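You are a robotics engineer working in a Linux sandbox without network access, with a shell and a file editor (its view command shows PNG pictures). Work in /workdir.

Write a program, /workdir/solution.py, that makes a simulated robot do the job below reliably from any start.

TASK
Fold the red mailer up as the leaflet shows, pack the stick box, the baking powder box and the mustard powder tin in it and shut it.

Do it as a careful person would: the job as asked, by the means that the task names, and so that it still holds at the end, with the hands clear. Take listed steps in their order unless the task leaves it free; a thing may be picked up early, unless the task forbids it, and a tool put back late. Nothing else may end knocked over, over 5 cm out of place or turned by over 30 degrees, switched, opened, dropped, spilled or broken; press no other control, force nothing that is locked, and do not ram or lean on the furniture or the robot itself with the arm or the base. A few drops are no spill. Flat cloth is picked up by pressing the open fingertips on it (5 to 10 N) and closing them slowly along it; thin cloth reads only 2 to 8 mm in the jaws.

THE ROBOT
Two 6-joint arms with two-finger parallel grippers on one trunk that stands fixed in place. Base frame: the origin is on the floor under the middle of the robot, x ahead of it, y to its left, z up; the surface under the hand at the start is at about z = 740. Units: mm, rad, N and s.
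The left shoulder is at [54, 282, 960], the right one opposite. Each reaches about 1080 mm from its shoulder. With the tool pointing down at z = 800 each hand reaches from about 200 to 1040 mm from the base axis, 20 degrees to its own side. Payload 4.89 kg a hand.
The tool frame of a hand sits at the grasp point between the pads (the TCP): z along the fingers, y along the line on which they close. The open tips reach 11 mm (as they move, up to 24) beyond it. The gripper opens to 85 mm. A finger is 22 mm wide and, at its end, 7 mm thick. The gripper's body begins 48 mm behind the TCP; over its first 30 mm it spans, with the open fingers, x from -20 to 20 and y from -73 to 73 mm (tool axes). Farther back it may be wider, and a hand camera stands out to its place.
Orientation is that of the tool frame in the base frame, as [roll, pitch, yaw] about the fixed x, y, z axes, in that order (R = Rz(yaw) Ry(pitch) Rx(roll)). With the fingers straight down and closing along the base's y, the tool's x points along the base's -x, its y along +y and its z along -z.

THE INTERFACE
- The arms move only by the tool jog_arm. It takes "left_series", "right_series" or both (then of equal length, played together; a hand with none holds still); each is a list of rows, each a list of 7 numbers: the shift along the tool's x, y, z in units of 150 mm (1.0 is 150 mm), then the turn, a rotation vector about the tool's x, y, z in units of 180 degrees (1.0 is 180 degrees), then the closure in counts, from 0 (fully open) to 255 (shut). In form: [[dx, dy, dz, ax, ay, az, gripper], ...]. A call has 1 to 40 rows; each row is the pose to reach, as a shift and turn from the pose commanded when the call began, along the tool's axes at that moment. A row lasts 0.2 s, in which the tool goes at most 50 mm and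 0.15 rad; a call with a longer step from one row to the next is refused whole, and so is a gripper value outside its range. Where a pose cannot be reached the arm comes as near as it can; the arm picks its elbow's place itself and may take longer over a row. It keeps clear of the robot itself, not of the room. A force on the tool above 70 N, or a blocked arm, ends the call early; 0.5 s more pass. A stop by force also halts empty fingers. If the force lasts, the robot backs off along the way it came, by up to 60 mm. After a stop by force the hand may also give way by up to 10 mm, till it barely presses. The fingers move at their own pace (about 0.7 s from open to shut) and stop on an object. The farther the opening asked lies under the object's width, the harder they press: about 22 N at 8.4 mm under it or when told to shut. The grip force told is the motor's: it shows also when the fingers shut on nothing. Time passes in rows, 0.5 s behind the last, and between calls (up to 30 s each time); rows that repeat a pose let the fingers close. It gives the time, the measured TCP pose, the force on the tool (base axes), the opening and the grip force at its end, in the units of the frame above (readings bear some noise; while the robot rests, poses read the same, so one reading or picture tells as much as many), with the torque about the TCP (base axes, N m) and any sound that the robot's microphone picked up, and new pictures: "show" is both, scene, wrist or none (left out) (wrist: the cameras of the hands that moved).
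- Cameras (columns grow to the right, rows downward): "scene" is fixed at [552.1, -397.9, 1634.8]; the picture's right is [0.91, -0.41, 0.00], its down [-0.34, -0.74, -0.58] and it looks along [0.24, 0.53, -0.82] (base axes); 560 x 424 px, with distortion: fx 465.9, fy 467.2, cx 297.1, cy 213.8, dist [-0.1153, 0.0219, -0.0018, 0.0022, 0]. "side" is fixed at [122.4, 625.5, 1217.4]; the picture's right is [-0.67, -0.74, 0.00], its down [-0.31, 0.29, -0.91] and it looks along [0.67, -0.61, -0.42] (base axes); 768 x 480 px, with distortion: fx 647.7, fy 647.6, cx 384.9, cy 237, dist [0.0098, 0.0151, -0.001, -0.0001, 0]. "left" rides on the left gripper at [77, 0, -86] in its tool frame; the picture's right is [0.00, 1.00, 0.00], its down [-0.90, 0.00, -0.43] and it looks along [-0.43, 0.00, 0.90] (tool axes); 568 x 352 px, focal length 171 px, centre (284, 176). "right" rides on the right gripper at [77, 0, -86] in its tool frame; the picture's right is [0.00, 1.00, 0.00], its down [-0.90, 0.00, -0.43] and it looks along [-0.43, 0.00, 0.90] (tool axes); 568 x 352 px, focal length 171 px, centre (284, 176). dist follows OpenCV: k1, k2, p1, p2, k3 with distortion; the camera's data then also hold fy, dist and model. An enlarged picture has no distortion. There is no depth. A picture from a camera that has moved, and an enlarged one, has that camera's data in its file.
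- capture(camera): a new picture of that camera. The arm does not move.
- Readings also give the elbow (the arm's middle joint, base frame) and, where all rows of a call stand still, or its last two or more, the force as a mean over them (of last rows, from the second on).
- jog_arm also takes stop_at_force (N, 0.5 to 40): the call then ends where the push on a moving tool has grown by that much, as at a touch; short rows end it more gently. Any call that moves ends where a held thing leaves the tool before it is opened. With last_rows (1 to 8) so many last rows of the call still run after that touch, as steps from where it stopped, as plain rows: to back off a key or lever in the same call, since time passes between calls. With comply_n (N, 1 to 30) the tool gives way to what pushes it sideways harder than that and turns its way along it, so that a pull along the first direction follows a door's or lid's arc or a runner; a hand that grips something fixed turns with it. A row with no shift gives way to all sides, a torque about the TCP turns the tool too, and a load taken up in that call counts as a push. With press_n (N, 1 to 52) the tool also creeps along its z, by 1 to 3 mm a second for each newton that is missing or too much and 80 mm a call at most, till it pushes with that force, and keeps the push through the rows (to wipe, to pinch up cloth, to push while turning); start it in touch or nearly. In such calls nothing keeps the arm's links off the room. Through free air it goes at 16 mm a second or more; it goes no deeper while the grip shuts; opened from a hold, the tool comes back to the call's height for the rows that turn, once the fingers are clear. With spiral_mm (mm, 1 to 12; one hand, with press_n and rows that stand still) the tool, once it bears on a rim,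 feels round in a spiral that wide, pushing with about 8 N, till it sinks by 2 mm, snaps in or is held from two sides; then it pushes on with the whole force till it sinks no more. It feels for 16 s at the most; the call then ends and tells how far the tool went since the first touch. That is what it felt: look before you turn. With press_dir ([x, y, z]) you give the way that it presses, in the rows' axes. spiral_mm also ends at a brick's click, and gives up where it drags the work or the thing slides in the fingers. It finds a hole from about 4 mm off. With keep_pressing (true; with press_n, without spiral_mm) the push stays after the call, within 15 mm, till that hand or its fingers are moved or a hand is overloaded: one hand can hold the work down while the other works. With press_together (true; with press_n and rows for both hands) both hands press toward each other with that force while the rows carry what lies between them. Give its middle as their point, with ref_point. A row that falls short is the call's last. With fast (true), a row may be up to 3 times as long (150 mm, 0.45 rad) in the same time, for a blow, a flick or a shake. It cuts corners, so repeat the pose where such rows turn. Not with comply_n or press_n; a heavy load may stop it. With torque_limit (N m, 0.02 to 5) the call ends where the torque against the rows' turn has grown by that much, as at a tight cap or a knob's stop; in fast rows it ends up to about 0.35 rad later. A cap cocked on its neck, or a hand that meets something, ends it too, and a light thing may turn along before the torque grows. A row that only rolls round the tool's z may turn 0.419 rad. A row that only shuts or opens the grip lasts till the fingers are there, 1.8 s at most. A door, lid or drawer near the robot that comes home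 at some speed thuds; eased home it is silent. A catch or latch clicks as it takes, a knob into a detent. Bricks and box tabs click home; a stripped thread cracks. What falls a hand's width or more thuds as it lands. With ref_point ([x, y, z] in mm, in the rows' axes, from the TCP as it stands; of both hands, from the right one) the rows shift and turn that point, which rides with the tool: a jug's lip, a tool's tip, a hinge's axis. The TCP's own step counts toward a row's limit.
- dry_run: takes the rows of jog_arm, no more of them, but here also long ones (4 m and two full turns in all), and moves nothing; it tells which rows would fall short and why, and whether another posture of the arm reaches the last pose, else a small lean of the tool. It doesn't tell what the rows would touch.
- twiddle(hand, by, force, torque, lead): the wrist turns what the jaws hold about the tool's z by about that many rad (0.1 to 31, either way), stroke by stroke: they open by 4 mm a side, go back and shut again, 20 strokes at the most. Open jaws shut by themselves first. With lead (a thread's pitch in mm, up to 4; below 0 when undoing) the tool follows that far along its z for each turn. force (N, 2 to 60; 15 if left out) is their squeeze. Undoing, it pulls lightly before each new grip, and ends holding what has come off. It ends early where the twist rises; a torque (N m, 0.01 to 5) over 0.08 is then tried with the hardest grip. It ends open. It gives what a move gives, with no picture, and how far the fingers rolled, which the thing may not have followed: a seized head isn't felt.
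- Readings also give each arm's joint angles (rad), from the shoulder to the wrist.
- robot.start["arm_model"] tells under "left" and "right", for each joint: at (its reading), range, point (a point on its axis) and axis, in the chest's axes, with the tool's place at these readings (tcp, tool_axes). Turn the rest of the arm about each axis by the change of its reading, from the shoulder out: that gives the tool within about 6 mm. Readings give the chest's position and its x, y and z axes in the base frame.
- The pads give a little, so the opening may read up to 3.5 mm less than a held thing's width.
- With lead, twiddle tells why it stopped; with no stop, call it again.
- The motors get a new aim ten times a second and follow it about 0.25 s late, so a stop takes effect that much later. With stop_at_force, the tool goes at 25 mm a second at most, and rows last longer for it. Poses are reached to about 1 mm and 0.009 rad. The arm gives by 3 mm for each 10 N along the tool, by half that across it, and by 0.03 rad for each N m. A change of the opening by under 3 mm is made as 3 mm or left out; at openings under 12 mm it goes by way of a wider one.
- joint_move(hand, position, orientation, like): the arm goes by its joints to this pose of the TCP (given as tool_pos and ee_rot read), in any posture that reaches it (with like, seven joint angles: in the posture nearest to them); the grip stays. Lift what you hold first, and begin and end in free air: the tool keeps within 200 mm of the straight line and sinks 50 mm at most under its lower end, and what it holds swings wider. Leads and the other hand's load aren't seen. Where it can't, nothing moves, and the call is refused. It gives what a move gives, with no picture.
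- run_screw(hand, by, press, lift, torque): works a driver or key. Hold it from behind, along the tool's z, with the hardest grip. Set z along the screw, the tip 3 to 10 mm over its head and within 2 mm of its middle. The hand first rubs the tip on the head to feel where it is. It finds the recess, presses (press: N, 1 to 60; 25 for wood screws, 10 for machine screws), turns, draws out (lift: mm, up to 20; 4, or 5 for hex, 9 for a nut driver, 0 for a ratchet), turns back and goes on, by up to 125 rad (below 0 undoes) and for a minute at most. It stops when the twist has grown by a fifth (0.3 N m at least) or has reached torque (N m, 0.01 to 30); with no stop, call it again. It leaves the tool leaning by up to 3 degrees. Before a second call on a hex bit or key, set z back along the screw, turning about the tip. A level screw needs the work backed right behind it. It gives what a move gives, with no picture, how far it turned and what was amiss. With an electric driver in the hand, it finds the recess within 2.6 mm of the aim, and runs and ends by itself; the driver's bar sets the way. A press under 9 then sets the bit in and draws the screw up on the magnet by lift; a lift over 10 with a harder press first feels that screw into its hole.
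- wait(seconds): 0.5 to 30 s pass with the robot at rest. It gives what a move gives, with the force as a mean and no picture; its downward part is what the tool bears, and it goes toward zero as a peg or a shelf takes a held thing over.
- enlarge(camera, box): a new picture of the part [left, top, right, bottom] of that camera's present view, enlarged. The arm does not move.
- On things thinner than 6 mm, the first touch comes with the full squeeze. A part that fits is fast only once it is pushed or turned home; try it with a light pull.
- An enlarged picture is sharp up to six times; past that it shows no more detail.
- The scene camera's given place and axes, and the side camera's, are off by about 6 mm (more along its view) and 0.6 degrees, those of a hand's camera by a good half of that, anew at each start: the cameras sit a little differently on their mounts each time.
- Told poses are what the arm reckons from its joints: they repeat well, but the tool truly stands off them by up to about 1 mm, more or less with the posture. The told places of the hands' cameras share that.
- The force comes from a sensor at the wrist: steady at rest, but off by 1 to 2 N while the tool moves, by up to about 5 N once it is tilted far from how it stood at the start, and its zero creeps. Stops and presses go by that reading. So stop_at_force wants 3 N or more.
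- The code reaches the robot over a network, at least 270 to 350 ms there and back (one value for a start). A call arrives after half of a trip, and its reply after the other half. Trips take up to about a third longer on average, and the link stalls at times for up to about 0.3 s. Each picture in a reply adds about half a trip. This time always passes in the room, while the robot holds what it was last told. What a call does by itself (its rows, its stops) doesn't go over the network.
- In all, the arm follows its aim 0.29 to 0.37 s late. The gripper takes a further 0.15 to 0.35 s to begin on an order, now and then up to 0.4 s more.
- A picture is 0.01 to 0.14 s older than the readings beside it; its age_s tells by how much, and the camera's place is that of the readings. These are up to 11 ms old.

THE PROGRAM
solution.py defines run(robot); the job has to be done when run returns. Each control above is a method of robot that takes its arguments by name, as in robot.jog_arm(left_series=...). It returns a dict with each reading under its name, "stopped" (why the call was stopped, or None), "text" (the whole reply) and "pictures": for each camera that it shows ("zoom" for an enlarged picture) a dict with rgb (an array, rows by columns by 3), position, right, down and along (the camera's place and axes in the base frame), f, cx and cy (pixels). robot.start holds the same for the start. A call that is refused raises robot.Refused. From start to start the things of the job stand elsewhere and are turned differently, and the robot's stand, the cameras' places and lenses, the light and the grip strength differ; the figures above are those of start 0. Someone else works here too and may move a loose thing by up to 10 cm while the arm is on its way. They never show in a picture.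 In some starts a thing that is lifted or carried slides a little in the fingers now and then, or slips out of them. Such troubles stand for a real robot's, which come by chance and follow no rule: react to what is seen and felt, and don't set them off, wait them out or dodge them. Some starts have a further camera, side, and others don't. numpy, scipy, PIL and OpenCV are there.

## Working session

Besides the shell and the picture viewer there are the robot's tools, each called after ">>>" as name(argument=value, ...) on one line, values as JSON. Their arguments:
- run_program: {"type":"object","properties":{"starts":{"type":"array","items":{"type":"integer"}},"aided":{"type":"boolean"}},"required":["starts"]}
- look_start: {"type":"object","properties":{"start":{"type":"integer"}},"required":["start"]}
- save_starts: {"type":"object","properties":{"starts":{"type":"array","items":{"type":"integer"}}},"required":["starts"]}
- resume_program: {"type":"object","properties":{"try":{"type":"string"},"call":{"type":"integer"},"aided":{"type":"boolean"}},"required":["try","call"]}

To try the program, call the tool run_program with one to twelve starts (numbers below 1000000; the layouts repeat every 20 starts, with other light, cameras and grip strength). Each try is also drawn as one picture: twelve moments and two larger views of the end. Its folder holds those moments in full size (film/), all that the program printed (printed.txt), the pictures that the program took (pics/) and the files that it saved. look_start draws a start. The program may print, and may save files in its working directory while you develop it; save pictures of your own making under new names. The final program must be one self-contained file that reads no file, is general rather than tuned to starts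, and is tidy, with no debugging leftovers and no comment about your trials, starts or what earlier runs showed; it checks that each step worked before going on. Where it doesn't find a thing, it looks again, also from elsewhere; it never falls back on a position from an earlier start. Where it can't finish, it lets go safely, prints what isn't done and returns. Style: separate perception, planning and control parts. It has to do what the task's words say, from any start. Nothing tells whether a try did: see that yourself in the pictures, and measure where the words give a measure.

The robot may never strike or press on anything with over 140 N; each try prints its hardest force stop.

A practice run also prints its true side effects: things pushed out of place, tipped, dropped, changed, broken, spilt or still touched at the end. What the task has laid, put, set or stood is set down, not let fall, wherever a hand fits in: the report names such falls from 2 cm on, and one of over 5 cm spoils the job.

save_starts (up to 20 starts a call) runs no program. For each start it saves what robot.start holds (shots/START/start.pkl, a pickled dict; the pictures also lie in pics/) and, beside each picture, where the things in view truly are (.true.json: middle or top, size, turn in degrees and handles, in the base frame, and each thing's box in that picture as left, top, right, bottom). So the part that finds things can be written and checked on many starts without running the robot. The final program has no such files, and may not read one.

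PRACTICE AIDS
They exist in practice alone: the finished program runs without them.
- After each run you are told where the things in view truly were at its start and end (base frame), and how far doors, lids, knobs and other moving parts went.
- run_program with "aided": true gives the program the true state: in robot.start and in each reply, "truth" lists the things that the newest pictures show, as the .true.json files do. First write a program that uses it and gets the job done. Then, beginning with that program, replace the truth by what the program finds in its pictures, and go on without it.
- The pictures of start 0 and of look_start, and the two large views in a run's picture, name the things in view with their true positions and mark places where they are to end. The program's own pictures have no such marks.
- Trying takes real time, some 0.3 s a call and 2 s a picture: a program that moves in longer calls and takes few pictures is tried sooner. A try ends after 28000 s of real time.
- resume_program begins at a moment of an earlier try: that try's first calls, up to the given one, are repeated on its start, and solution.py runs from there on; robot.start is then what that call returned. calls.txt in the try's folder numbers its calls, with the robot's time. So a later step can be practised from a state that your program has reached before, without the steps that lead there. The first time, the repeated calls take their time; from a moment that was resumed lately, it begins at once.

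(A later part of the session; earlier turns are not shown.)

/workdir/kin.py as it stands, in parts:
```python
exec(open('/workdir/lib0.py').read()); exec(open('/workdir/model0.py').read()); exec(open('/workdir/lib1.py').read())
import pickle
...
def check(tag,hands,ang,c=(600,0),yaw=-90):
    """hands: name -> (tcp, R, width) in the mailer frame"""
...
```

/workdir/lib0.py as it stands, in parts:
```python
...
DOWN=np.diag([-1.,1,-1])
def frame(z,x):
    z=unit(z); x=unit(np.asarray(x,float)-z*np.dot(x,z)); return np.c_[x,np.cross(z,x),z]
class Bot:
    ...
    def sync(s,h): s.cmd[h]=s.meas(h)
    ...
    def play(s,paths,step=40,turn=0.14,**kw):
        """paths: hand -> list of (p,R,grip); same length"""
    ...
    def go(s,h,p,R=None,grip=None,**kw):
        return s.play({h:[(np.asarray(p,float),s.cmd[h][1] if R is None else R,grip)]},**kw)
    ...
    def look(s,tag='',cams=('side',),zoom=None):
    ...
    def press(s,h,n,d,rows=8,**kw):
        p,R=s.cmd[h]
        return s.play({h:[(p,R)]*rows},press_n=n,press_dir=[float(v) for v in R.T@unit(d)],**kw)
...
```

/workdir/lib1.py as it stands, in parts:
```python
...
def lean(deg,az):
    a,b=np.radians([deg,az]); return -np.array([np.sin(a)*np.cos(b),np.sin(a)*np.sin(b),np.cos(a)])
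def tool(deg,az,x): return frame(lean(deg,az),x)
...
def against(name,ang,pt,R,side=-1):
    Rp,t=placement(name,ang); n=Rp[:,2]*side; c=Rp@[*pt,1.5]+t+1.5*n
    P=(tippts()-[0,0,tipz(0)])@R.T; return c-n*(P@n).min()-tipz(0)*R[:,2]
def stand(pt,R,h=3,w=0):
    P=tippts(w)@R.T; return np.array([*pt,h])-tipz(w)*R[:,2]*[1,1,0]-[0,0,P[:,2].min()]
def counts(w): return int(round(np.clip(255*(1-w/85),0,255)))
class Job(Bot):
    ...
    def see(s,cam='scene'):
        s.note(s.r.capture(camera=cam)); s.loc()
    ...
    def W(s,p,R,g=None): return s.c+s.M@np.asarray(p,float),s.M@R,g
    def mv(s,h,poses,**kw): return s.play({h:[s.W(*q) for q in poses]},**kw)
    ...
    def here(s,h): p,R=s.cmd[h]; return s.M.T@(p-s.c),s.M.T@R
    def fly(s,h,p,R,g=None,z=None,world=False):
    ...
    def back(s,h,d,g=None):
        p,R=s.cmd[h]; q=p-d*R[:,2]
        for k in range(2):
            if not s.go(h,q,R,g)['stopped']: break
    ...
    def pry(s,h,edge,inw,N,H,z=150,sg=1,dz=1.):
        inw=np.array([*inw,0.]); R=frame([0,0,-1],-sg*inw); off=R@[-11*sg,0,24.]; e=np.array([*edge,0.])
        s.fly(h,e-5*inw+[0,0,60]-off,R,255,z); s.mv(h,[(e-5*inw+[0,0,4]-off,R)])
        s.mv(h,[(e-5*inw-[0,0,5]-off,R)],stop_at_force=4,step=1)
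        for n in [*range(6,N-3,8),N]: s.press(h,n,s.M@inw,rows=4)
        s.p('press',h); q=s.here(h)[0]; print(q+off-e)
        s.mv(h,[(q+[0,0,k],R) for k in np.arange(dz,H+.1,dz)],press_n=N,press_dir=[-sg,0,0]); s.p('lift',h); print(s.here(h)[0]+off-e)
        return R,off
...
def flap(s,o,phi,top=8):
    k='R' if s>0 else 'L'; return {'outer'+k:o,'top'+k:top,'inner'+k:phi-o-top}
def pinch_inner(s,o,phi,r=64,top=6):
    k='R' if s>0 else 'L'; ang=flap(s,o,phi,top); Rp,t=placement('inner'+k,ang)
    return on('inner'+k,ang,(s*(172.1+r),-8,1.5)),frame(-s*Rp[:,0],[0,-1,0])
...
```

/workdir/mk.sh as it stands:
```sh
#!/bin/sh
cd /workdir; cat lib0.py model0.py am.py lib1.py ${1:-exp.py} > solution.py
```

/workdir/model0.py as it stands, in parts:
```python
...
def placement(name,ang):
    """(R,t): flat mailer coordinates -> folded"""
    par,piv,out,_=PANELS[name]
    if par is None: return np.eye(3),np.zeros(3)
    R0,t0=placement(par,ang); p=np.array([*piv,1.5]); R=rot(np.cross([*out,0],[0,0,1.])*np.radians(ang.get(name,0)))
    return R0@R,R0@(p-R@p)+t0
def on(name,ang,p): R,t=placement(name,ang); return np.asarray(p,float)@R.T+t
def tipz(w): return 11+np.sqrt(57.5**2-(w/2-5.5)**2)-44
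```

```bash
cd /workdir
cat >> lib1.py <<'EOF'
def roll2(s,o,phi,ro=52,ri=42,tilt=24):
    k='R' if s>0 else 'L'; ang=flap(s,o,phi,np.interp(phi,(240,270),(11,60)))
    A=on('outer'+k,ang,(s*(98.3+ro),5,0)); B=on('inner'+k,ang,(s*(172.1+ri),5,0))
    if B[2]<A[2]: A[2]=B[2]
    d=B-A; w=np.linalg.norm(d); l=min(np.arctan2(d[2],-s*d[0]),np.radians(62)); d=np.array([-s*np.cos(l),0,np.sin(l)]); z=np.array([-s*np.sin(l),0,-np.cos(l)])
    t=np.radians(tilt); R=frame(z*np.cos(t)+[0,np.sin(t),0],[0,-1,0])
    return A+d*w/2-R@[11,0,tipz(w)],R,counts(w)
def side(b,s,h,mid=None):
    k='R' if s>0 else 'L'
    def q(t): b.p(t,h); print('   w',b.last[h+'_gripper_width'],b.here(h)[0],[l for l in b.last['text'].split('\n') if 'heard' in l])
    R,off=b.pry(h,(237.3*s,-10),(-s,0),10,22)
    A=lambda T:{'top'+k:min(T/2,12),'inner'+k:T-min(T/2,12)}
    ed=lambda t,d:(on('inner'+k,A(t),(237.3*s,-10,0))-[0,0,d]-off,R)
    b.mv(h,[ed(t,d) for t,d in ((30,1),(40,3),(50,6),(60,8),(70,10),(80,13))],step=6); b.p('80',h); b.sync(h)
    b.mv(h,[(against('inner'+k,A(t),(222*s,-10),R),R) for t in (90,105,120,135,145)],step=8); b.p('145',h)
    b.mv(h,[(against('inner'+k,A(t),(222*s,-10),R),R) for t in (120,100)]+[(np.array([215*s,-10,55])-off,R)],step=15); b.p('rel',h)
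    p,R=pinch_inner(s,0,75,r=110); b.fly(h,p,R,counts(40),z=125)
    b.mv(h,[pinch_inner(s,0,75)],step=20); b.play({h:[(*b.cmd[h],255)]*2}); q('pinch')
    b.mv(h,[pinch_inner(s,o,75+o*.25) for o in (*np.linspace(0,88,9)[1:],75,60,50)],step=20); b.p('lifted',h)
    b.play({h:[(*b.cmd[h],counts(50))]*2}); b.back(h,45); b.p('rel',h)
    p,R,g=roll2(s,45,138); p0,R0=b.here(h)
    b.mv(h,[(p0+[80*s,0,0],R0,g),(p+[70*s,0,15],R,g)]); b.mv(h,[(p+[45*s,0,0],R,g),(p,R,g)],step=12); q('at')
    def run(P):
        b.mv(h,[roll2(s,o0+(o1-o0)*t,f0+(f1-f0)*t) for (o0,f0),(o1,f1) in zip(P,P[1:]) for t in np.linspace(0,1,5)[1:]],step=12); q(f'{P[-1]}')
    run([(45,138),(70,158),(90,180)]); run([(90,180),(90,200),(90,215)])
    if mid: mid()
    run([(90,215),(90,235),(90,250),(90,260)])
    R=roll2(s,90,260)[1]; P=lambda z:stand((95*s,12),R,z,12)
    b.mv(h,[(P(28),R,255)]*3); q('shut')
    b.mv(h,[(P(28),R,counts(15))]*2+[(P(13),R)],step=5); q('down')
    b.press(h,20,[0,0,-1],rows=4); b.press(h,35,[0,0,-1],rows=4); q('35')
    b.grip[h]=255; b.press(h,35,[0,0,-1],rows=4); q('shut')
    b.grip[h]=counts(16); b.press(h,35,[0,0,-1],rows=6); q('loose')
    b.mv(h,[(P(25),R)]); b.sync(h)
EOF
cat > exp.py <<'EOF'
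def run(robot):
    b=Job(robot); b.p('start'); b.grip['right']=counts(50); b.grip['left']=counts(24)
    b.go('left',b.cmd['left'][0]+[0,0,60],step=15); b.sync('left'); b.back('left',60); b.see()
    R=frame(lean(30,-90),[0,-1,0]); b.mv('right',[(stand((95,-5),R,35,10),R)]); b.play({'right':[(*b.cmd['right'],255)]*2}); b.see(); b.p('held')
    side(b,-1,'left')
    b.look('',zoom=(b.W((0,0,40),DOWN)[0],200),cams=('scene',))
EOF
./mk.sh; tail -2 runs/035_start3/calls.txt
```

```text
222 504.0 s capture
223 504.4 s enlarge
```

>>> resume_program(try="035_start3", call=222, aided=true)

```text
start 3: the program ran to its end; ended at 587 s after 36 calls; force stops 0; side effects: gift box right side is still touched; gift box right inner is still touched; picture: runs/036_start3/film.png
truly, at the start (base frame, mm): red mailer middle [589.0, -41.0, 741.0], turned -79.0 degrees; stick box middle [727.0, 240.0, 749.0], turned 179.0 degrees; red mailer inside top [593.0, -40.0, 743.0], turned -79.0 degrees; baking powder box middle [676.0, -363.0, 749.0], turned -67.0 degrees; mustard powder tin middle [510.0, -275.0, 749.0], turned 58.0 degrees; red mailer right inner wall middle [627.0, -243.0, 741.0], turned to 0.0 degrees (shut 90.0, open 0.0); red mailer left inner wall middle [550.0, 160.0, 741.0], turned to 0.0 degrees (shut 90.0, open 0.0); red mailer right front ear middle [524.0, -176.0, 741.0], turned to -0.0 degrees (shut 90.0, open 0.0); red mailer left back ear middle [653.0, 94.0, 741.0], turned to 0.0 degrees (shut 90.0, open 0.0); red mailer right wall top middle [621.0, -207.0, 741.0], turned to 0.0 degrees (shut 90.0, open 0.0); red mailer left wall top middle [557.0, 125.0, 741.0], turned to 0.0 degrees (shut 90.0, open 0.0); red mailer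 left lid wing middle [743.0, 102.0, 741.0], turned to 0.0 degrees (shut 90.0, open 0.0); red mailer left outer wall middle [564.0, 89.0, 741.0], turned to -0.0 degrees (shut 90.0, open 0.0); red mailer right outer wall middle [614.0, -171.0, 741.0], turned to -0.0 degrees (shut 90.0, open 0.0); red mailer left front ear middle [479.0, 60.0, 741.0], turned to -0.0 degrees (shut 90.0, open 0.0); red mailer right back ear middle [698.0, -142.0, 741.0], turned to 0.0 degrees (shut 90.0, open 0.0)
truly, at the end (base frame, mm): red mailer middle [612.0, 4.0, 742.0], turned -86.0 degrees; stick box middle [715.0, 233.0, 749.0], turned 180.0 degrees; red mailer inside top [616.0, 4.0, 743.0], turned -86.0 degrees; baking powder box middle [676.0, -363.0, 749.0], turned -67.0 degrees; mustard powder tin middle [510.0, -275.0, 749.0], turned 58.0 degrees; red mailer left outer wall middle [606.0, 102.0, 775.0], turned to 89.6 degrees (shut 90.0, open 0.0); red mailer left inner wall middle [606.0, 95.0, 776.0], turned to 89.3 degrees (shut 90.0, open 0.0); red mailer right wall top middle [619.0, -91.0, 808.0], turned to 90.4 degrees (shut 90.0, open 0.0); red mailer left back ear middle [637.0, 101.0, 773.0], turned to 89.5 degrees (shut 90.0, open 0.0); red mailer right front ear middle [588.0, -93.0, 773.0], turned to 89.5 degrees (shut 90.0, open 0.0); red mailer left front ear middle [575.0, 97.0, 773.0], turned to 89.5 degrees (shut 90.0, open 0.0); red mailer right inner wall middle [618.0, -88.0, 775.0], turned to 90.0 degrees (shut 90.0, open 0.0); red mailer right outer wall middle [619.0, -94.0, 775.0], turned to 89.7 degrees (shut 90.0, open 0.0); red mailer left wall top middle [606.0, 99.0, 809.0], turned to 90.1 degrees (shut 90.0, open 0.0); red mailer right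 back ear middle [650.0, -89.0, 773.0], turned to 89.5 degrees (shut 90.0, open 0.0); red mailer right lid wing middle [669.0, -104.0, 864.0], turned to 15.0 degrees (shut 90.0, open 0.0)
truly, parts that move: red mailer right inner wall turns from 90 (shut) to 0 (open) degrees: 0 at the start, 0 to 117.5 on the way, 90 at the end; red mailer left inner wall turns from 90 (shut) to 0 (open) degrees: 0 at the start, 0 to 134.2 on the way, 89.3 at the end; red mailer right front ear turns from 90 (shut) to 0 (open) degrees: -0 at the start, -0 to 90.1 on the way, 89.5 at the end; red mailer left back ear turns from 90 (shut) to 0 (open) degrees: 0 at the start, 0 to 90.2 on the way, 89.5 at the end; red mailer right wall top turns from 90 (shut) to 0 (open) degrees: 0 at the start, 0 to 92.3 on the way, 90.4 at the end; red mailer left wall top turns from 90 (shut) to 0 (open) degrees: 0 at the start, -0.5 to 91.1 on the way, 90.1 at the end; red mailer left lid wing turns from 90 (shut) to 0 (open) degrees: 0 at the start, -1.5 to 0 on the way, -1.4 at the end; red mailer left outer wall turns from 90 (shut) to 0 (open) degrees: -0 at the start, -0 to 90.5 on the way, 89.6 at the end
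90 topL=9 topR=91 wingR=15
[ 6.9 -0.  22.3]
80 F [-1.   0.3  0.6] ([612.0, 3.0, 742.0], -86.0, 0) bearL=85 fearL=86 fearR=90 front=90 innerL=65 innerR=90 outerL=3 outerR=90 topL=14 topR=91 wingR=15
145 F [-1.5 -0.3  0.9] ([612.0, 4.0, 742.0], -86.0, 0) bearL=85 fearL=86 fearR=90 innerL=131 innerR=90 outerL=4 outerR=90 topL=13 topR=91 wingL=-1 wingR=15
rel F [ 0.1 -0.1 -0.4]  back=91 fearR=90 front=90 innerL=67 innerR=90 lid=-1 outerR=90 topL=5 topR=91 wingR=15
pinch F [-0.3 -0.5  0.3]  bearL=85 fearL=86 fearR=90 front=90 innerL=69 innerR=90 outerR=90 topL=6 topR=91 wingR=15
   w 2.8 [-188.6   -8.    64. ] []
lifted F [-0.2 -0.9 -0.3]  fearL=87 fearR=90 front=90 innerL=34 innerR=90 outerL=51 outerR=90 topL=3 topR=91 wingL=-1 wingR=15
rel F [ 0.1 -0.2 -0.8]  back=91 fearR=90 front=90 innerL=40 innerR=90 lid=-1 outerR=90 topL=4 topR=91 wingL=-1 wingR=15
at F [ 2.4 -3.2  1.4]  bearL=88 fearL=87 fearR=90 innerL=83 innerR=90 outerL=56 outerR=90 topL=8 topR=91 wingL=-1 wingR=15
   w 50.0 [-145.6    6.4   70.2] []
(90, 180) F [ 0.3 -1.9  0.3]  bearL=90 fearL=90 fearR=90 innerL=81 innerR=90 outerL=89 outerR=90 topL=9 topR=91 wingL=-1 wingR=15
   w 50.0 [-88.3   6.5  86.1] []
(90, 215) F [-0.7 -1.2  2.3] ([613.0, 3.0, 742.0], -86.0, 0) bearL=90 fearL=90 fearR=90 innerL=112 innerR=90 outerL=90 outerR=90 topL=12 topR=91 wingL=-1 wingR=15
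   w 36.4 [-80.8   5.7  77.7] []
(90, 260) F [ 2.  -1.8 10.7] ([612.0, 4.0, 742.0], -86.0, 0) bearL=90 fearL=90 fearR=90 innerL=134 innerR=90 outerL=90 outerR=90 topL=28 topR=91 wingL=-1 wingR=15
   w 18.0 [-92.3   5.1  59.1] []
shut F [-1.5  3.2  9.9]  bearL=90 fearL=90 fearR=90 innerL=124 innerR=90 outerL=90 outerR=90 topL=55 topR=90 wingL=-1 wingR=15
   w 9.2 [-95.    2.   54.9] []
down F [ 3.2 -0.5  2.2]  bearL=90 fearL=90 fearR=90 innerL=124 innerR=90 outerL=90 outerR=90 topL=50 topR=90 wingL=-1 wingR=15
   w 15.2 [-95.    2.   39.9] []
35 F [ 1.6 -5.3 35.8]  bearL=90 fearL=90 fearR=90 front=90 innerL=104 innerR=90 outerL=90 outerR=90 topL=71 topR=90 wingR=15
   w 14.8 [-94.1   1.6  31.4] []
shut F [-3.9 -4.2 35.9]  bearL=90 fearL=90 fearR=90 front=90 innerL=110 innerR=90 outerL=90 outerR=90 topL=70 topR=90 wingR=15
   w 9.6 [-95.7   1.9  31.4] []
loose F [ 0.4 -2.1 34. ]  bearL=90 fearL=90 fearR=90 front=90 innerL=89 innerR=90 outerL=90 outerR=90 topL=91 topR=90 wingR=15
   w 16.0 [-94.3   2.3  29.8] ['heard: click, click']
 [612.0, 4.0, 742.0] -86.0 0 LBE=90 LFE=90 LIW=89 LOW=90 LWT=90 RBE=90 RFE=90 RIW=90 RLW=15 ROW=90 RWT=90
```

```bash
cd /workdir; cat >> lib1.py <<'EOF'
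UP={'front':90,'back':90}
for k in 'RL': UP.update({n+k:90 for n in('fear','bear','outer','top','inner')})
def wing_pose(s,t):
    n='wing'+('R' if s>0 else 'L'); az=np.interp(t,(0,90,170),(15,-20,-55)); R=tool(50,az if s>0 else 180-az,[0,-1,0] )
    a=np.radians(az if s>0 else 180-az); R=tool(50,np.degrees(a),s*np.array([np.sin(a),-np.cos(a),0]))
    return against(n,{**UP,n:t},(s*137,185),R),R
def wall_hold(b,h,s):
    R=frame(lean(35,-90),[0,-1,0]); p=stand((95*s,-12),R,40,10)
    b.fly(h,p-50*R[:,2],R,counts(30),z=150); b.mv(h,[(p,R)]); b.play({h:[(*b.cmd[h],255)]*2})
def wing(b,s,h):
    p,R=wing_pose(s,-15); b.fly(h,p-50*R[:,2],R,255,z=150); b.mv(h,[(p,R)])
    for t0,t1 in ((-15,60),(60,120),(120,165),(165,182)):
        b.mv(h,[wing_pose(s,x) for x in np.linspace(t0,t1,7)[1:]],step=12); b.p(f'wing {t1}',h)
    b.mv(h,[wing_pose(s,x) for x in np.linspace(182,80,7)[1:]],step=20); b.back(h,60); b.p('rel',h)
def tuck_pinch(s,l,t,r=62):
    ang={**UP,'lid':l,'tuck':t}; Rp,_=placement('tuck',ang)
    return on('tuck',ang,(10*s,233+r,1.5)),frame(-Rp[:,1],[s,0,0])
EOF
cat > d1.py <<'EOF'
exec(open('kin.py').read())
R=frame(lean(35,-90),[0,-1,0]); H=(stand((95,-12),R,40,10),R,10)
for t in (-15,0,30,60,90,120,150,170):
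    check(f'wing {t}',{'left':(*wing_pose(-1,t),0),'right':H},{**UP,'wingL':max(t,0),'wingR':15})
H=(stand((-95,-12),R,40,10),R,10)
for l,t in ((0,0),(-25,45),(-45,88)):
    check(f'tuck {t}',{'right':(*tuck_pinch(1,l,t),3),'left':H},{**UP,'wingL':95,'wingR':95,'lid':l,'tuck':t})
EOF
python3 d1.py
```

```text
wing -15       | l q=[ 1.5  1.8  0.8 -0.5] tab 138/162  | r q=[2.1 3.3 1.8 0.4] tab 72/115 front:5@-21 fearR:3@24 bearR:6@24 outerR:0@5 topR:0@-5 innerR:0@24 | gg 203 ga 237 aa 304
wing 0         | l q=[ 1.6  1.8  0.8 -0.5] tab 138/162 wingL:-0@24 | r q=[2.1 3.3 1.8 0.4] tab 72/115 front:5@-21 fearR:3@24 bearR:6@24 outerR:0@5 topR:0@-5 innerR:0@24 | gg 200 ga 235 aa 302
wing 30        | l q=[ 1.8  2.2  0.7 -0.2] tab 138/162 wingL:0@24 | r q=[2.1 3.3 1.8 0.4] tab 72/115 front:5@-21 fearR:3@24 bearR:6@24 outerR:0@5 topR:0@-5 innerR:0@24 | gg 184 ga 219 aa 284
wing 60        | l q=[2.  2.6 0.7 0.1] tab 138/162 wingL:0@24 | r q=[2.1 3.3 1.8 0.4] tab 72/115 front:5@-21 fearR:3@24 bearR:6@24 outerR:0@5 topR:0@-5 innerR:0@24 | gg 159 ga 193 aa 255
wing 90        | l q=[2.2 3.  0.8 0.5] tab 138/162 wingL:-0@24 | r q=[2.1 3.3 1.8 0.4] tab 72/115 front:5@-21 fearR:3@24 bearR:6@24 outerR:0@5 topR:0@-5 innerR:0@24 | gg 129 ga 163 aa 216
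wing 120       | l q=[2.2 3.3 0.9 0.9] tab 138/162 wingL:0@24 | r q=[2.1 3.3 1.8 0.4] tab 72/115 front:5@-21 fearR:3@24 bearR:6@24 outerR:0@5 topR:0@-5 innerR:0@24 | gg 104 ga 119 aa 174
wing 150       | l q=[2.2 3.5 1.2 1.2] tab 138/162 wingL:0@24 | r q=[2.1 3.3 1.8 0.4] tab 72/115 front:5@-21 fearR:3@24 bearR:6@24 outerR:0@5 topR:0@-5 innerR:0@24 | gg 80 ga 77 aa 141
wing 170       | l q=[2.1 3.5 1.3 1.4] tab 138/162 lid:7@24 wingL:0@24 | r q=[2.1 3.3 1.8 0.4] tab 72/115 front:5@-21 fearR:3@24 bearR:6@24 outerR:0@5 topR:0@-5 innerR:0@24 | gg 61 ga 59 aa 123
tuck 0         | r q=[ 1.2  1.8  1.6 -1.2] tab 260/162 tuck:-0@16 | l q=[2.1 3.3 1.8 0.4] tab 72/115 front:5@-21 fearL:3@24 bearL:6@24 outerL:0@5 topL:0@-5 innerL:0@24 | gg 115 ga 137 aa 173
tuck 45        | r q=[ 1.5  2.3  1.7 -1.1] tab 237/162 tuck:-0@16 | l q=[2.1 3.3 1.8 0.4] tab 72/115 front:5@-21 fearL:3@24 bearL:6@24 outerL:0@5 topL:0@-5 innerL:0@24 | gg 102 ga 121 aa 152
tuck 88        | r q=[ 1.7  3.   1.9 -1.2] tab 188/162 tuck:-0@4 | l q=[2.1 3.3 1.8 0.4] tab 72/115 front:5@-21 fearL:3@24 bearL:6@24 outerL:0@5 topL:0@-5 innerL:0@24 | gg 70 ga 74 aa 88
```

```bash
cd /workdir; sed -i 's/R=frame(lean(35,-90),\[0,-1,0\]); p=stand((95\*s,-12),R,40,10)/R=frame(lean(25,-90),[0,-1,0]); p=stand((95*s,-18),R,46,10)/' lib1.py; cat > exp.py <<'EOF'
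def run(robot):
    b=Job(robot); b.p('start'); b.grip['left']=counts(16)
    b.back('left',70,counts(30)); wing(b,-1,'left'); b.see(); wall_hold(b,'left',-1)
    b.play({'right':[(*b.cmd['right'],counts(30))]*2}); b.back('right',60); b.see(); wing(b,1,'right'); b.see()
    h='right'; p,R=tuck_pinch(1,0,0,r=115); b.fly(h,p,R,counts(50),z=290); b.mv(h,[tuck_pinch(1,0,0)]); b.play({h:[(*b.cmd[h],255)]*2}); b.p('pinch'); print(b.last[h+'_gripper_width'])
    for a,c in ((0,.3),(.3,.6),(.6,1)):
        b.mv(h,[tuck_pinch(1,-45*x,88*x) for x in np.linspace(a,c,5)[1:]],step=12); b.p(f'{c}')
    b.mv(h,[tuck_pinch(1,-45*x,88*x) for x in (.8,.6,.5)],step=12); b.play({h:[(*b.cmd[h],counts(50))]*2}); b.back(h,60); b.see(); b.p('rel')
    b.look('',zoom=(b.W((0,0,80),DOWN)[0],200),cams=('scene',))
EOF
./mk.sh; tail -2 runs/036_start3/calls.txt
```

```text
257 586.4 s jog_arm
258 586.8 s enlarge
```

>>> resume_program(try="036_start3", call=257, aided=true)

```text
start 3: the program ran to its end; ended at 661 s after 38 calls; force stops 0; side effects: gift box left side is still touched; gift box left inner is still touched; picture: runs/037_start3/film.png
truly, at the start (base frame, mm): red mailer middle [589.0, -41.0, 741.0], turned -79.0 degrees; stick box middle [727.0, 240.0, 749.0], turned 179.0 degrees; red mailer inside top [593.0, -40.0, 743.0], turned -79.0 degrees; baking powder box middle [676.0, -363.0, 749.0], turned -67.0 degrees; mustard powder tin middle [510.0, -275.0, 749.0], turned 58.0 degrees; red mailer right inner wall middle [627.0, -243.0, 741.0], turned to 0.0 degrees (shut 90.0, open 0.0); red mailer left inner wall middle [550.0, 160.0, 741.0], turned to 0.0 degrees (shut 90.0, open 0.0); red mailer right front ear middle [524.0, -176.0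, 741.0], turned to -0.0 degrees (shut 90.0, open 0.0); red mailer left back ear middle [653.0, 94.0, 741.0], turned to 0.0 degrees (shut 90.0, open 0.0); red mailer right wall top middle [621.0, -207.0, 741.0], turned to 0.0 degrees (shut 90.0, open 0.0); red mailer left wall top middle [557.0, 125.0, 741.0], turned to 0.0 degrees (shut 90.0, open 0.0); red mailer left lid wing middle [743.0, 102.0, 741.0], turned to 0.0 degrees (shut 90.0, open 0.0); red mailer left outer wall middle [564.0, 89.0, 741.0], turned to -0.0 degrees (shut 90.0, open 0.0); red mailer right outer wall middle [614.0, -171.0, 741.0], turned to -0.0 degrees (shut 90.0, open 0.0); red mailer left front ear middle [479.0, 60.0, 741.0], turned to -0.0 degrees (shut 90.0, open 0.0); red mailer right back ear middle [698.0, -142.0, 741.0], turned to 0.0 degrees (shut 90.0, open 0.0)
truly, at the end (base frame, mm): red mailer middle [612.0, 3.0, 742.0], turned -86.0 degrees; stick box middle [715.0, 233.0, 749.0], turned 180.0 degrees; red mailer inside top [616.0, 3.0, 743.0], turned -86.0 degrees; baking powder box middle [676.0, -363.0, 749.0], turned -67.0 degrees; mustard powder tin middle [510.0, -275.0, 749.0], turned 58.0 degrees; red mailer left wall top middle [606.0, 98.0, 809.0], turned to 89.7 degrees (shut 90.0, open 0.0); red mailer left front ear middle [575.0, 96.0, 774.0], turned to 89.5 degrees (shut 90.0, open 0.0); red mailer left inner wall middle [606.0, 95.0, 776.0], turned to 90.7 degrees (shut 90.0, open 0.0); red mailer left outer wall middle [606.0, 101.0, 775.0], turned to 89.7 degrees (shut 90.0, open 0.0); red mailer left back ear middle [637.0, 100.0, 774.0], turned to 89.5 degrees (shut 90.0, open 0.0); red mailer tuck flap middle [688.0, 8.0, 941.0], turned to 41.3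 degrees (shut 90.0, open 0.0); red mailer left lid wing middle [656.0, 93.0, 868.0], turned to 90.7 degrees (shut 90.0, open 0.0); red mailer front wall middle [556.0, -1.0, 775.0], turned to 90.3 degrees (shut 90.0, open 0.0); red mailer back wall middle [669.0, 7.0, 775.0], turned to 89.4 degrees (shut 90.0, open 0.0); red mailer lid middle [685.0, 8.0, 861.0], turned to -16.2 degrees (shut 90.0, open 0.0); red mailer right lid wing middle [667.0, -80.0, 868.0], turned to 90.6 degrees (shut 90.0, open 0.0)
truly, parts that move: red mailer right inner wall turns from 90 (shut) to 0 (open) degrees: 0 at the start, 0 to 90.4 on the way, 90.4 at the end; red mailer left inner wall turns from 90 (shut) to 0 (open) degrees: 0 at the start, 0 to 134.2 on the way, 90.7 at the end; red mailer right front ear turns from 90 (shut) to 0 (open) degrees: -0 at the start, -0 to 90 on the way, 89.5 at the end; red mailer left back ear turns from 90 (shut) to 0 (open) degrees: 0 at the start, 0 to 90.2 on the way, 89.5 at the end; red mailer right wall top turns from 90 (shut) to 0 (open) degrees: 0 at the start, 0 to 91.3 on the way, 89 at the end; red mailer left wall top turns from 90 (shut) to 0 (open) degrees: 0 at the start, -0.5 to 91.1 on the way, 89.7 at the end; red mailer left lid wing turns from 90 (shut) to 0 (open) degrees: 0 at the start, -1.5 to 167.6 on the way, 90.7 at the end; red mailer left outer wall turns from 90 (shut) to 0 (open) degrees: -0 at the start, -0 to 90.5 on the way, 89.7 at the end
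start F [ 0.7 -0.  -0.7] ([612.0, 4.0, 742.0], -86.0, 0) bearL=90 fearL=90 fearR=90 innerL=89 innerR=90 outerL=90 outerR=90 topL=90 topR=90 wingL=-1 wingR=15
wing 60 F [ 1.4 -0.9 -0.1] ([611.0, 4.0, 743.0], -86.0, 1) bearL=90 fearR=90 front=90 innerL=89 innerR=90 outerL=90 outerR=90 topL=90 topR=90 wingL=51 wingR=15
wing 120 F [ 1.8 -2.9  0.7] ([612.0, 4.0, 742.0], -86.0, 1) fearR=90 front=90 innerL=89 innerR=90 lid=2 outerL=90 outerR=90 topL=90 topR=90 wingL=120 wingR=15
wing 165 F [ 1.5 -3.4  0.5] ([613.0, 4.0, 742.0], -87.0, 1) fearR=90 front=90 innerL=89 innerR=90 lid=-3 outerR=90 topL=90 topR=90 wingL=156 wingR=15
wing 182 F [ 1.9 -4.4  0. ] ([613.0, 4.0, 742.0], -87.0, 0) bearL=90 fearR=90 front=90 innerR=90 lid=-5 outerR=90 topL=90 topR=90 wingL=168 wingR=15
rel F [ 3.6 -2.9  0.5] ([612.0, 4.0, 742.0], -86.0, 0) back=89 fearR=90 front=90 innerR=90 lid=-2 outerL=90 outerR=90 topL=90 topR=90 wingL=91 wingR=15
wing 60 F [-0.4  1.3  1.9] ([612.0, 3.0, 742.0], -86.0, 0) bearL=90 fearL=90 front=90 innerL=90 innerR=90 outerL=90 outerR=90 topL=90 topR=89 wingL=91 wingR=58
wing 120 F [1.2 0.1 1. ]  bearL=90 fearL=90 front=90 innerL=90 innerR=90 lid=1 outerL=90 topL=90 topR=89 wingL=91 wingR=120
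wing 165 F [ 1.6 -0.8 -0.1] ([613.0, 4.0, 742.0], -86.0, 0) bearL=90 fearL=90 front=90 innerL=90 lid=-3 outerL=90 topL=90 topR=89 wingL=91 wingR=155
wing 182 F [ 0.9 -1.6 -0.4] ([613.0, 3.0, 742.0], -86.0, 0) bearL=90 fearL=90 front=90 innerL=90 lid=-4 outerL=90 topL=90 topR=89 wingL=91 wingR=169
rel F [-1.2  0.1  1.9] ([612.0, 3.0, 742.0], -86.0, 0) back=89 bearL=90 fearL=90 front=90 innerL=90 lid=-2 outerL=90 topL=90 topR=89 wingL=91 wingR=91
pinch F [-0.6  0.4  0.3]  back=89 bearL=90 fearL=90 front=90 innerL=91 outerL=90 topL=90 wingL=91 wingR=91
3.2
0.3 F [-0.8 -2.5  2.5] ([613.0, 3.0, 742.0], -86.0, 0) back=86 bearL=90 fearL=90 front=90 innerL=91 lid=-6 outerL=90 topL=90 tuck=21 wingL=91 wingR=91
0.6 F [ 0.5 -1.2  6.4]  back=84 bearL=90 fearL=90 front=90 innerL=91 lid=-17 outerL=90 topL=90 tuck=48 wingL=91 wingR=91
1 F [0.1 1.  5.8]  back=86 bearL=90 fearL=90 front=90 innerL=91 lid=-38 outerL=90 topL=90 tuck=85 wingL=91 wingR=91
rel F [ 0.9  0.4 -0.3] ([612.0, 3.0, 742.0], -86.0, 0) back=89 bearL=90 fearL=90 front=90 innerL=91 lid=-16 outerL=90 topL=90 tuck=41 wingL=91 wingR=91
 [612.0, 3.0, 742.0] -86.0 0 BW=89 FW=90 LBE=90 LFE=90 LIW=91 LLW=91 LOW=90 LWT=90 L=-16 RLW=91 TF=41
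```

```bash
cd /workdir; cat >> lib1.py <<'EOF'
def close_pose(s,l,t,ra=34,rb=36):
    ang={**UP,'lid':l,'tuck':t}; A=on('lid',ang,(0,233-ra,0)); B=on('tuck',ang,(0,233+rb,0))
    d=B-A; w=np.linalg.norm(d); a=max(np.arctan2(-d[2],-d[1]),np.radians(-35)); d=np.array([0,-np.cos(a),-np.sin(a)]); z=np.array([0,np.sin(a),-np.cos(a)])
    return B-d*w/2-tipz(w)*z,frame(z,[s,0,0]),counts(w)
EOF
cat > d1.py <<'EOF'
exec(open('kin.py').read())
for l,t in ((-16,45),(0,70),(10,90),(20,110),(40,112),(55,112),(66,112),(75,103),(90,90)):
    p,R,g=close_pose(1,l,t); check(f'{l} {t} w{(255-g)//3}',{'right':(p,R,(255-g)//3)},{**UP,'wingL':91,'wingR':91,'lid':l,'tuck':t})
EOF
python3 d1.py
cat > exp.py <<'EOF'
def run(robot):
    b=Job(robot); b.p('start'); b.grip['right']=counts(50); b.grip['left']=255; h='right'
    b.play({'left':[(*b.cmd['left'],counts(30))]*2}); b.back('left',70); b.fly('left',[450,400,1000],DOWN,world=True,z=200); b.see()
    p,R,g=close_pose(1,-16,38,rb=42); b.fly(h,p+[0,10,30],R,g,z=310); b.mv(h,[(p,R)])
    P=[(-16,40),(5,70),(15,95),(22,112),(40,112),(55,112),(66,112)]
    for (l0,t0),(l1,t1) in zip(P,P[1:]):
        b.mv(h,[close_pose(1,l0+(l1-l0)*x,t0+(t1-t0)*x,rb=np.interp(l0+(l1-l0)*x,(0,22),(42,36))) for x in np.linspace(0,1,6)[1:]],step=10); b.see(); b.p(f'{l1} {t1}')
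    b.look('',zoom=(b.W((0,0,80),DOWN)[0],200),cams=('scene',))
EOF
./mk.sh; tail -2 runs/037_start3/calls.txt
```

```text
-16 45 w65     | r IKERR 234 q=[ 0.   0.4  1.4 -1.3] tab 191/81 tuck:-1@18
0 70 w59       | r q=[ 0.5  1.   1.4 -1.3] tab 181/162 tuck:-0@19
10 90 w51      | r q=[ 0.8  1.1  1.4 -1.3] tab 167/162 lid:-0@21 tuck:-0@21
20 110 w42     | r q=[ 1.3  1.7  1.5 -1.2] tab 177/162 lid:-0@22 tuck:-0@22
40 112 w41     | r q=[ 1.7  2.3  1.6 -1.1] tab 161/162 lid:-0@23 tuck:-0@23
55 112 w41     | r q=[ 1.9  2.7  1.8 -1. ] tab 128/162 lid:-0@23 tuck:-0@23
66 112 w41     | r q=[ 2.   3.   1.9 -1. ] tab 101/157 front:8@20 lid:-0@23 tuck:-0@23
75 103 w46     | r q=[ 2.   3.2  1.9 -1. ] tab 81/137 front:-1@14 lid:0@22 tuck:0@22
90 90 w51      | r q=[ 2.   3.5  2.  -1.1] tab 44/100 front:-1@21 lid:-0@21 tuck:-0@21
294 660.1 s capture
295 660.6 s enlarge
```

>>> resume_program(try="037_start3", call=294, aided=true)

```text
start 3: the program crashed; ended at 671 s after 7 calls; force stops 0; side effects: none; picture: runs/038_start3/film.png
truly, at the start (base frame, mm): red mailer middle [589.0, -41.0, 741.0], turned -79.0 degrees; stick box middle [727.0, 240.0, 749.0], turned 179.0 degrees; red mailer inside top [593.0, -40.0, 743.0], turned -79.0 degrees; baking powder box middle [676.0, -363.0, 749.0], turned -67.0 degrees; mustard powder tin middle [510.0, -275.0, 749.0], turned 58.0 degrees; red mailer right inner wall middle [627.0, -243.0, 741.0], turned to 0.0 degrees (shut 90.0, open 0.0); red mailer left inner wall middle [550.0, 160.0, 741.0], turned to 0.0 degrees (shut 90.0, open 0.0); red mailer right front ear middle [524.0, -176.0, 741.0], turned to -0.0 degrees (shut 90.0, open 0.0); red mailer left back ear middle [653.0, 94.0, 741.0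], turned to 0.0 degrees (shut 90.0, open 0.0); red mailer right wall top middle [621.0, -207.0, 741.0], turned to 0.0 degrees (shut 90.0, open 0.0); red mailer left wall top middle [557.0, 125.0, 741.0], turned to 0.0 degrees (shut 90.0, open 0.0); red mailer left lid wing middle [743.0, 102.0, 741.0], turned to 0.0 degrees (shut 90.0, open 0.0); red mailer left outer wall middle [564.0, 89.0, 741.0], turned to -0.0 degrees (shut 90.0, open 0.0); red mailer right outer wall middle [614.0, -171.0, 741.0], turned to -0.0 degrees (shut 90.0, open 0.0); red mailer left front ear middle [479.0, 60.0, 741.0], turned to -0.0 degrees (shut 90.0, open 0.0); red mailer right back ear middle [698.0, -142.0, 741.0], turned to 0.0 degrees (shut 90.0, open 0.0)
truly, at the end (base frame, mm): red mailer middle [612.0, 3.0, 741.0], turned -86.0 degrees; stick box middle [715.0, 233.0, 749.0], turned 180.0 degrees; red mailer inside top [616.0, 3.0, 743.0], turned -86.0 degrees; baking powder box middle [676.0, -363.0, 749.0], turned -67.0 degrees; mustard powder tin middle [510.0, -275.0, 749.0], turned 58.0 degrees; red mailer tuck flap middle [688.0, 8.0, 941.0], turned to 41.3 degrees (shut 90.0, open 0.0); red mailer lid middle [685.0, 8.0, 861.0], turned to -16.2 degrees (shut 90.0, open 0.0); red mailer right lid wing middle [667.0, -80.0, 868.0], turned to 90.6 degrees (shut 90.0, open 0.0); red mailer left lid wing middle [656.0, 93.0, 868.0], turned to 90.7 degrees (shut 90.0, open 0.0); red mailer right wall top middle [619.0, -92.0, 809.0], turned to 89.0 degrees (shut 90.0, open 0.0); red mailer left wall top middle [606.0, 98.0, 809.0], turned to 88.5 degrees (shut 90.0, open 0.0); red mailer back wall middle [669.0, 7.0, 775.0], turned to 89.4 degrees (shut 90.0, open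 0.0); red mailer right inner wall middle [618.0, -88.0, 776.0], turned to 90.4 degrees (shut 90.0, open 0.0); red mailer right outer wall middle [619.0, -95.0, 775.0], turned to 89.6 degrees (shut 90.0, open 0.0); red mailer left inner wall middle [606.0, 94.0, 776.0], turned to 90.9 degrees (shut 90.0, open 0.0); red mailer front wall middle [556.0, -1.0, 775.0], turned to 90.3 degrees (shut 90.0, open 0.0)
truly, parts that move: red mailer right inner wall turns from 90 (shut) to 0 (open) degrees: 0 at the start, 0 to 90.4 on the way, 90.4 at the end; red mailer left inner wall turns from 90 (shut) to 0 (open) degrees: 0 at the start, 0 to 90.9 on the way, 90.9 at the end; red mailer right front ear turns from 90 (shut) to 0 (open) degrees: -0 at the start, -0 to 89.9 on the way, 89.5 at the end; red mailer left back ear turns from 90 (shut) to 0 (open) degrees: 0 at the start, 0 to 0 on the way, 0 at the end; red mailer right wall top turns from 90 (shut) to 0 (open) degrees: 0 at the start, 0 to 90.4 on the way, 89 at the end; red mailer left wall top turns from 90 (shut) to 0 (open) degrees: 0 at the start, 0 to 90.1 on the way, 88.5 at the end; red mailer left lid wing turns from 90 (shut) to 0 (open) degrees: 0 at the start, -1.4 to 167.6 on the way, 90.7 at the end; red mailer left outer wall turns from 90 (shut) to 0 (open) degrees: -0 at the start, -0 to 90.2 on the way, 89.6 at the end
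start F [ 0.5  0.4 -0.5] ([612.0, 3.0, 742.0], -86.0, 0) back=89 fearL=90 front=90 innerL=91 innerR=90 lid=-16 outerL=90 topL=90 topR=89 tuck=41 wingL=91 wingR=91
  IK right 797.5583533805642 [ 0.3  2.   0.  -1.2  1.3 -1.3]
  SHORT ['right hand out of reach, approached as far as the arm can: row 9 (row 9: joint 3 at its end (1 is at the shoulder); short by 4.0 mm and 0.14 rad)']
Traceback (most recent call last):
  File "solution.py", line 309, in run
    p,R,g=close_pose(1,-16,38,rb=42); b.fly(h,p+[0,10,30],R,g,z=310); b.mv(h,[(p,R)])
                                      ~~~~~^^^^^^^^^^^^^^^^^^^^^^^^^
  File "solution.py", line 174, in fly
    r=s.play({h:path},step=48)
  File "solution.py", line 48, in play
    r=s.note(s.r.jog_arm(**a,**kw))
             ~~~~~~~~~~~^^^^^^^^^^
Refused: row 1 steps farther than a row can; nothing moved
```

```bash
cd /workdir; python3 - <<'EOF'
s=open('/workdir/lib1.py').read()
i=s.index('def close_pose')
s=s[:i]+'''def close_pose(s,l,t,rb=36):
    ang={**UP,'lid':l,'tuck':t}; B=on('tuck',ang,(0,233+rb,0)); Rl,_=placement('lid',ang); n=-Rl[:,2]; C=on('lid',ang,(0,233,0))
    a=np.radians(max(l+t/2-90,-5)); d=np.array([0,-np.cos(a),-np.sin(a)]); z=np.array([0,np.sin(a),-np.cos(a)])
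    w=float(np.clip(((B-C)@n)/(d@n),30,80)); up=np.clip((d@placement('tuck',ang)[0][:,2])*-12,0,4.5)*0
    if l+t-np.degrees(a)<90: B=B-d*4.5*min(1,(90-l-t+np.degrees(a))/10)
    return B-d*w/2-tipz(w)*z,frame(z,[s,0,0]),counts(w)
'''
open('/workdir/lib1.py','w').write(s)
EOF
cat > d1.py <<'EOF'
exec(open('kin.py').read())
for l,t,rb in ((-16,41,50),(10,45,52),(25,60,50),(28,80,44),(28,100,38),(30,112,36),(45,112,36),(66,112,34)):
    p,R,g=close_pose(1,l,t,rb); check(f'{l} {t} w{(255-g)//3}',{'right':(p,R,(255-g)//3)},{**UP,'wingL':91,'wingR':91,'lid':l,'tuck':t},c=(612,0))
EOF
python3 d1.py
cat > exp.py <<'EOF'
def run(robot):
    b=Job(robot); b.p('start'); b.grip['right']=counts(50); b.grip['left']=255; h='right'
    b.play({'left':[(*b.cmd['left'],counts(30))]*2}); b.back('left',70); b.fly('left',[450,400,1000],DOWN,world=True,z=200); b.see()
    P=np.array(((-16,41,50),(10,45,52),(25,60,50),(28,80,44),(28,100,38),(30,112,36),(45,112,36),(55,112,35),(66,112,34)),float)
    p,R,g=close_pose(1,*P[0]); b.fly(h,p+[0,15,25],R,g,z=0); b.mv(h,[(p+[0,15,0],R),(p,R)])
    for A,B in zip(P,P[1:]):
        b.mv(h,[close_pose(1,*(A+(B-A)*x)) for x in np.linspace(0,1,6)[1:]],step=10); b.see(); b.p(f'{B}')
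    b.look('',zoom=(b.W((0,0,80),DOWN)[0],200),cams=('scene',))
EOF
./mk.sh
```

```text
-16 41 w33     | r q=[ 1.   1.6  1.5 -1.2] tab 258/162 tuck:0@23
10 45 w38      | r q=[ 1.2  1.7  1.5 -1.1] tab 245/162 tuck:0@23
25 60 w51      | r q=[ 1.4  1.9  1.5 -1.1] tab 209/162 lid:0@21 tuck:0@21
28 80 w53      | r q=[ 1.4  1.9  1.5 -1.1] tab 188/162 lid:-0@21 tuck:-0@21
28 100 w46     | r q=[ 1.4  1.9  1.5 -1.1] tab 179/162 lid:-0@22 tuck:-0@22
30 112 w42     | r q=[ 1.4  1.9  1.5 -1.1] tab 174/162 lid:-0@22 tuck:-0@22
45 112 w42     | r q=[ 1.7  2.4  1.7 -1.1] tab 152/162 lid:-0@22 tuck:-0@22
66 112 w40     | r q=[ 1.9  3.   1.9 -1.1] tab 104/161 front:10@23 lid:-0@23 tuck:-0@23
```

>>> resume_program(try="037_start3", call=294, aided=true)

```text
start 3: the program ran to its end; ended at 695 s after 24 calls; force stops 0; side effects: gift box flap is still touched; picture: runs/039_start3/film.png
truly, at the start (base frame, mm): red mailer middle [589.0, -41.0, 741.0], turned -79.0 degrees; stick box middle [727.0, 240.0, 749.0], turned 179.0 degrees; red mailer inside top [593.0, -40.0, 743.0], turned -79.0 degrees; baking powder box middle [676.0, -363.0, 749.0], turned -67.0 degrees; mustard powder tin middle [510.0, -275.0, 749.0], turned 58.0 degrees; red mailer right inner wall middle [627.0, -243.0, 741.0], turned to 0.0 degrees (shut 90.0, open 0.0); red mailer left inner wall middle [550.0, 160.0, 741.0], turned to 0.0 degrees (shut 90.0, open 0.0); red mailer right front ear middle [524.0, -176.0, 741.0], turned to -0.0 degrees (shut 90.0, open 0.0); red mailer left back ear middle [653.0, 94.0, 741.0], turned to 0.0 degrees (shut 90.0, open 0.0); red mailer right wall top middle [621.0, -207.0, 741.0], turned to 0.0 degrees (shut 90.0, open 0.0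); red mailer left wall top middle [557.0, 125.0, 741.0], turned to 0.0 degrees (shut 90.0, open 0.0); red mailer left lid wing middle [743.0, 102.0, 741.0], turned to 0.0 degrees (shut 90.0, open 0.0); red mailer left outer wall middle [564.0, 89.0, 741.0], turned to -0.0 degrees (shut 90.0, open 0.0); red mailer right outer wall middle [614.0, -171.0, 741.0], turned to -0.0 degrees (shut 90.0, open 0.0); red mailer left front ear middle [479.0, 60.0, 741.0], turned to -0.0 degrees (shut 90.0, open 0.0); red mailer right back ear middle [698.0, -142.0, 741.0], turned to 0.0 degrees (shut 90.0, open 0.0)
truly, at the end (base frame, mm): red mailer middle [697.0, 9.0, 741.0], turned -87.0 degrees; stick box middle [715.0, 233.0, 749.0], turned 180.0 degrees; red mailer inside top [701.0, 10.0, 743.0], turned -87.0 degrees; baking powder box middle [676.0, -363.0, 749.0], turned -67.0 degrees; mustard powder tin middle [510.0, -275.0, 749.0], turned 58.0 degrees; red mailer tuck flap middle [624.0, 5.0, 820.0], turned to 56.0 degrees (shut 90.0, open 0.0); red mailer front wall middle [640.0, 6.0, 775.0], turned to 90.3 degrees (shut 90.0, open 0.0); red mailer lid middle [699.0, 9.0, 824.0], turned to 72.6 degrees (shut 90.0, open 0.0); red mailer right lid wing middle [697.0, -78.0, 800.0], turned to 90.5 degrees (shut 90.0, open 0.0); red mailer left lid wing middle [687.0, 96.0, 800.0], turned to 90.7 degrees (shut 90.0, open 0.0); red mailer right wall top middle [702.0, -86.0, 809.0], turned to 88.9 degrees (shut 90.0, open 0.0); red mailer left wall top middle [691.0, 104.0, 809.0], turned to 88.5 degrees (shut 90.0, open 0.0); red mailer left front ear middle [660.0, 102.0, 774.0], turned to 89.5 degrees (shut 90.0, open 0.0); red mailer right inner wall middle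 [702.0, -82.0, 776.0], turned to 90.5 degrees (shut 90.0, open 0.0); red mailer right outer wall middle [703.0, -89.0, 775.0], turned to 89.6 degrees (shut 90.0, open 0.0); red mailer left outer wall middle [691.0, 108.0, 775.0], turned to 89.6 degrees (shut 90.0, open 0.0)
truly, parts that move: red mailer right inner wall turns from 90 (shut) to 0 (open) degrees: 0 at the start, 0 to 90.5 on the way, 90.5 at the end; red mailer left inner wall turns from 90 (shut) to 0 (open) degrees: 0 at the start, 0 to 90.9 on the way, 90.9 at the end; red mailer right front ear turns from 90 (shut) to 0 (open) degrees: -0 at the start, -0 to -0 on the way, -0 at the end; red mailer left back ear turns from 90 (shut) to 0 (open) degrees: 0 at the start, 0 to 0 on the way, 0 at the end; red mailer right wall top turns from 90 (shut) to 0 (open) degrees: 0 at the start, 0 to 89 on the way, 88.9 at the end; red mailer left wall top turns from 90 (shut) to 0 (open) degrees: 0 at the start, 0 to 89.7 on the way, 88.5 at the end; red mailer left lid wing turns from 90 (shut) to 0 (open) degrees: 0 at the start, 0 to 90.7 on the way, 90.7 at the end; red mailer left outer wall turns from 90 (shut) to 0 (open) degrees: -0 at the start, -0 to 89.7 on the way, 89.6 at the end
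start F [ 0.5  0.4 -0.5] ([612.0, 3.0, 742.0], -86.0, 0) back=89 fearL=90 front=90 innerL=91 innerR=90 lid=-16 outerL=90 topL=90 tuck=41 wingL=91 wingR=91
[10. 45. 52.] F [-0.9  0.7  2.1] ([590.0, 1.0, 741.0], -86.0, 0) back=91 front=90 innerL=91 innerR=90 lid=-1 outerR=90 topL=88 topR=89 tuck=54 wingL=91 wingR=91
[25. 60. 50.] F [0.1 0.6 2.3] ([582.0, 0.0, 741.0], -86.0, 0) back=91 front=90 innerL=91 innerR=90 lid=22 outerL=90 topL=88 topR=89 tuck=62 wingL=91 wingR=91
[28. 80. 44.] F [-1.8 -0.8  4.1]  back=91 front=90 innerL=91 innerR=90 lid=26 outerR=90 topL=88 topR=89 tuck=78 wingL=91 wingR=91
  STOP stopped in row 5 (right hand): the held thing left the tool; the commanded pose is now the measured one
[ 28. 100.  38.] F [-1.1 -0.   3.3] ([594.0, 1.0, 741.0], -86.0, 0) back=91 fearL=90 front=90 innerL=91 innerR=90 lid=32 topL=88 topR=89 tuck=80 wingL=91 wingR=91
[ 30. 112.  36.] F [-0.8 -1.3  4.3] ([619.0, 3.0, 741.0], -86.0, 0) back=91 fearL=90 front=90 innerL=91 innerR=90 lid=42 topL=88 topR=89 tuck=72 wingL=91 wingR=91
  STOP stopped in row 3 (right hand): the held thing left the tool; the commanded pose is now the measured one
[ 45. 112.  36.] F [-0.8 -0.5  3.6] ([641.0, 5.0, 741.0], -86.0, 0) back=91 fearL=90 front=90 innerL=91 innerR=90 lid=45 topL=88 topR=89 tuck=69 wingL=91 wingR=91
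[ 55. 112.  35.] F [ 0.5 -0.2  1.1] ([668.0, 8.0, 741.0], -86.0, 0) fearL=90 front=90 innerL=91 innerR=90 lid=65 outerR=90 topL=88 topR=89 tuck=58 wingL=91 wingR=91
[ 66. 112.  34.] F [ 1.4 -0.1  0.5] ([697.0, 9.0, 741.0], -87.0, 0) fearL=90 front=90 innerL=91 innerR=90 lid=73 outerR=90 topL=88 topR=89 tuck=56 wingL=91 wingR=90
 [697.0, 9.0, 741.0] -87.0 0 FW=90 LFE=90 LIW=91 LLW=91 LWT=88 L=73 RIW=90 RLW=90 ROW=90 RWT=89 TF=56
```

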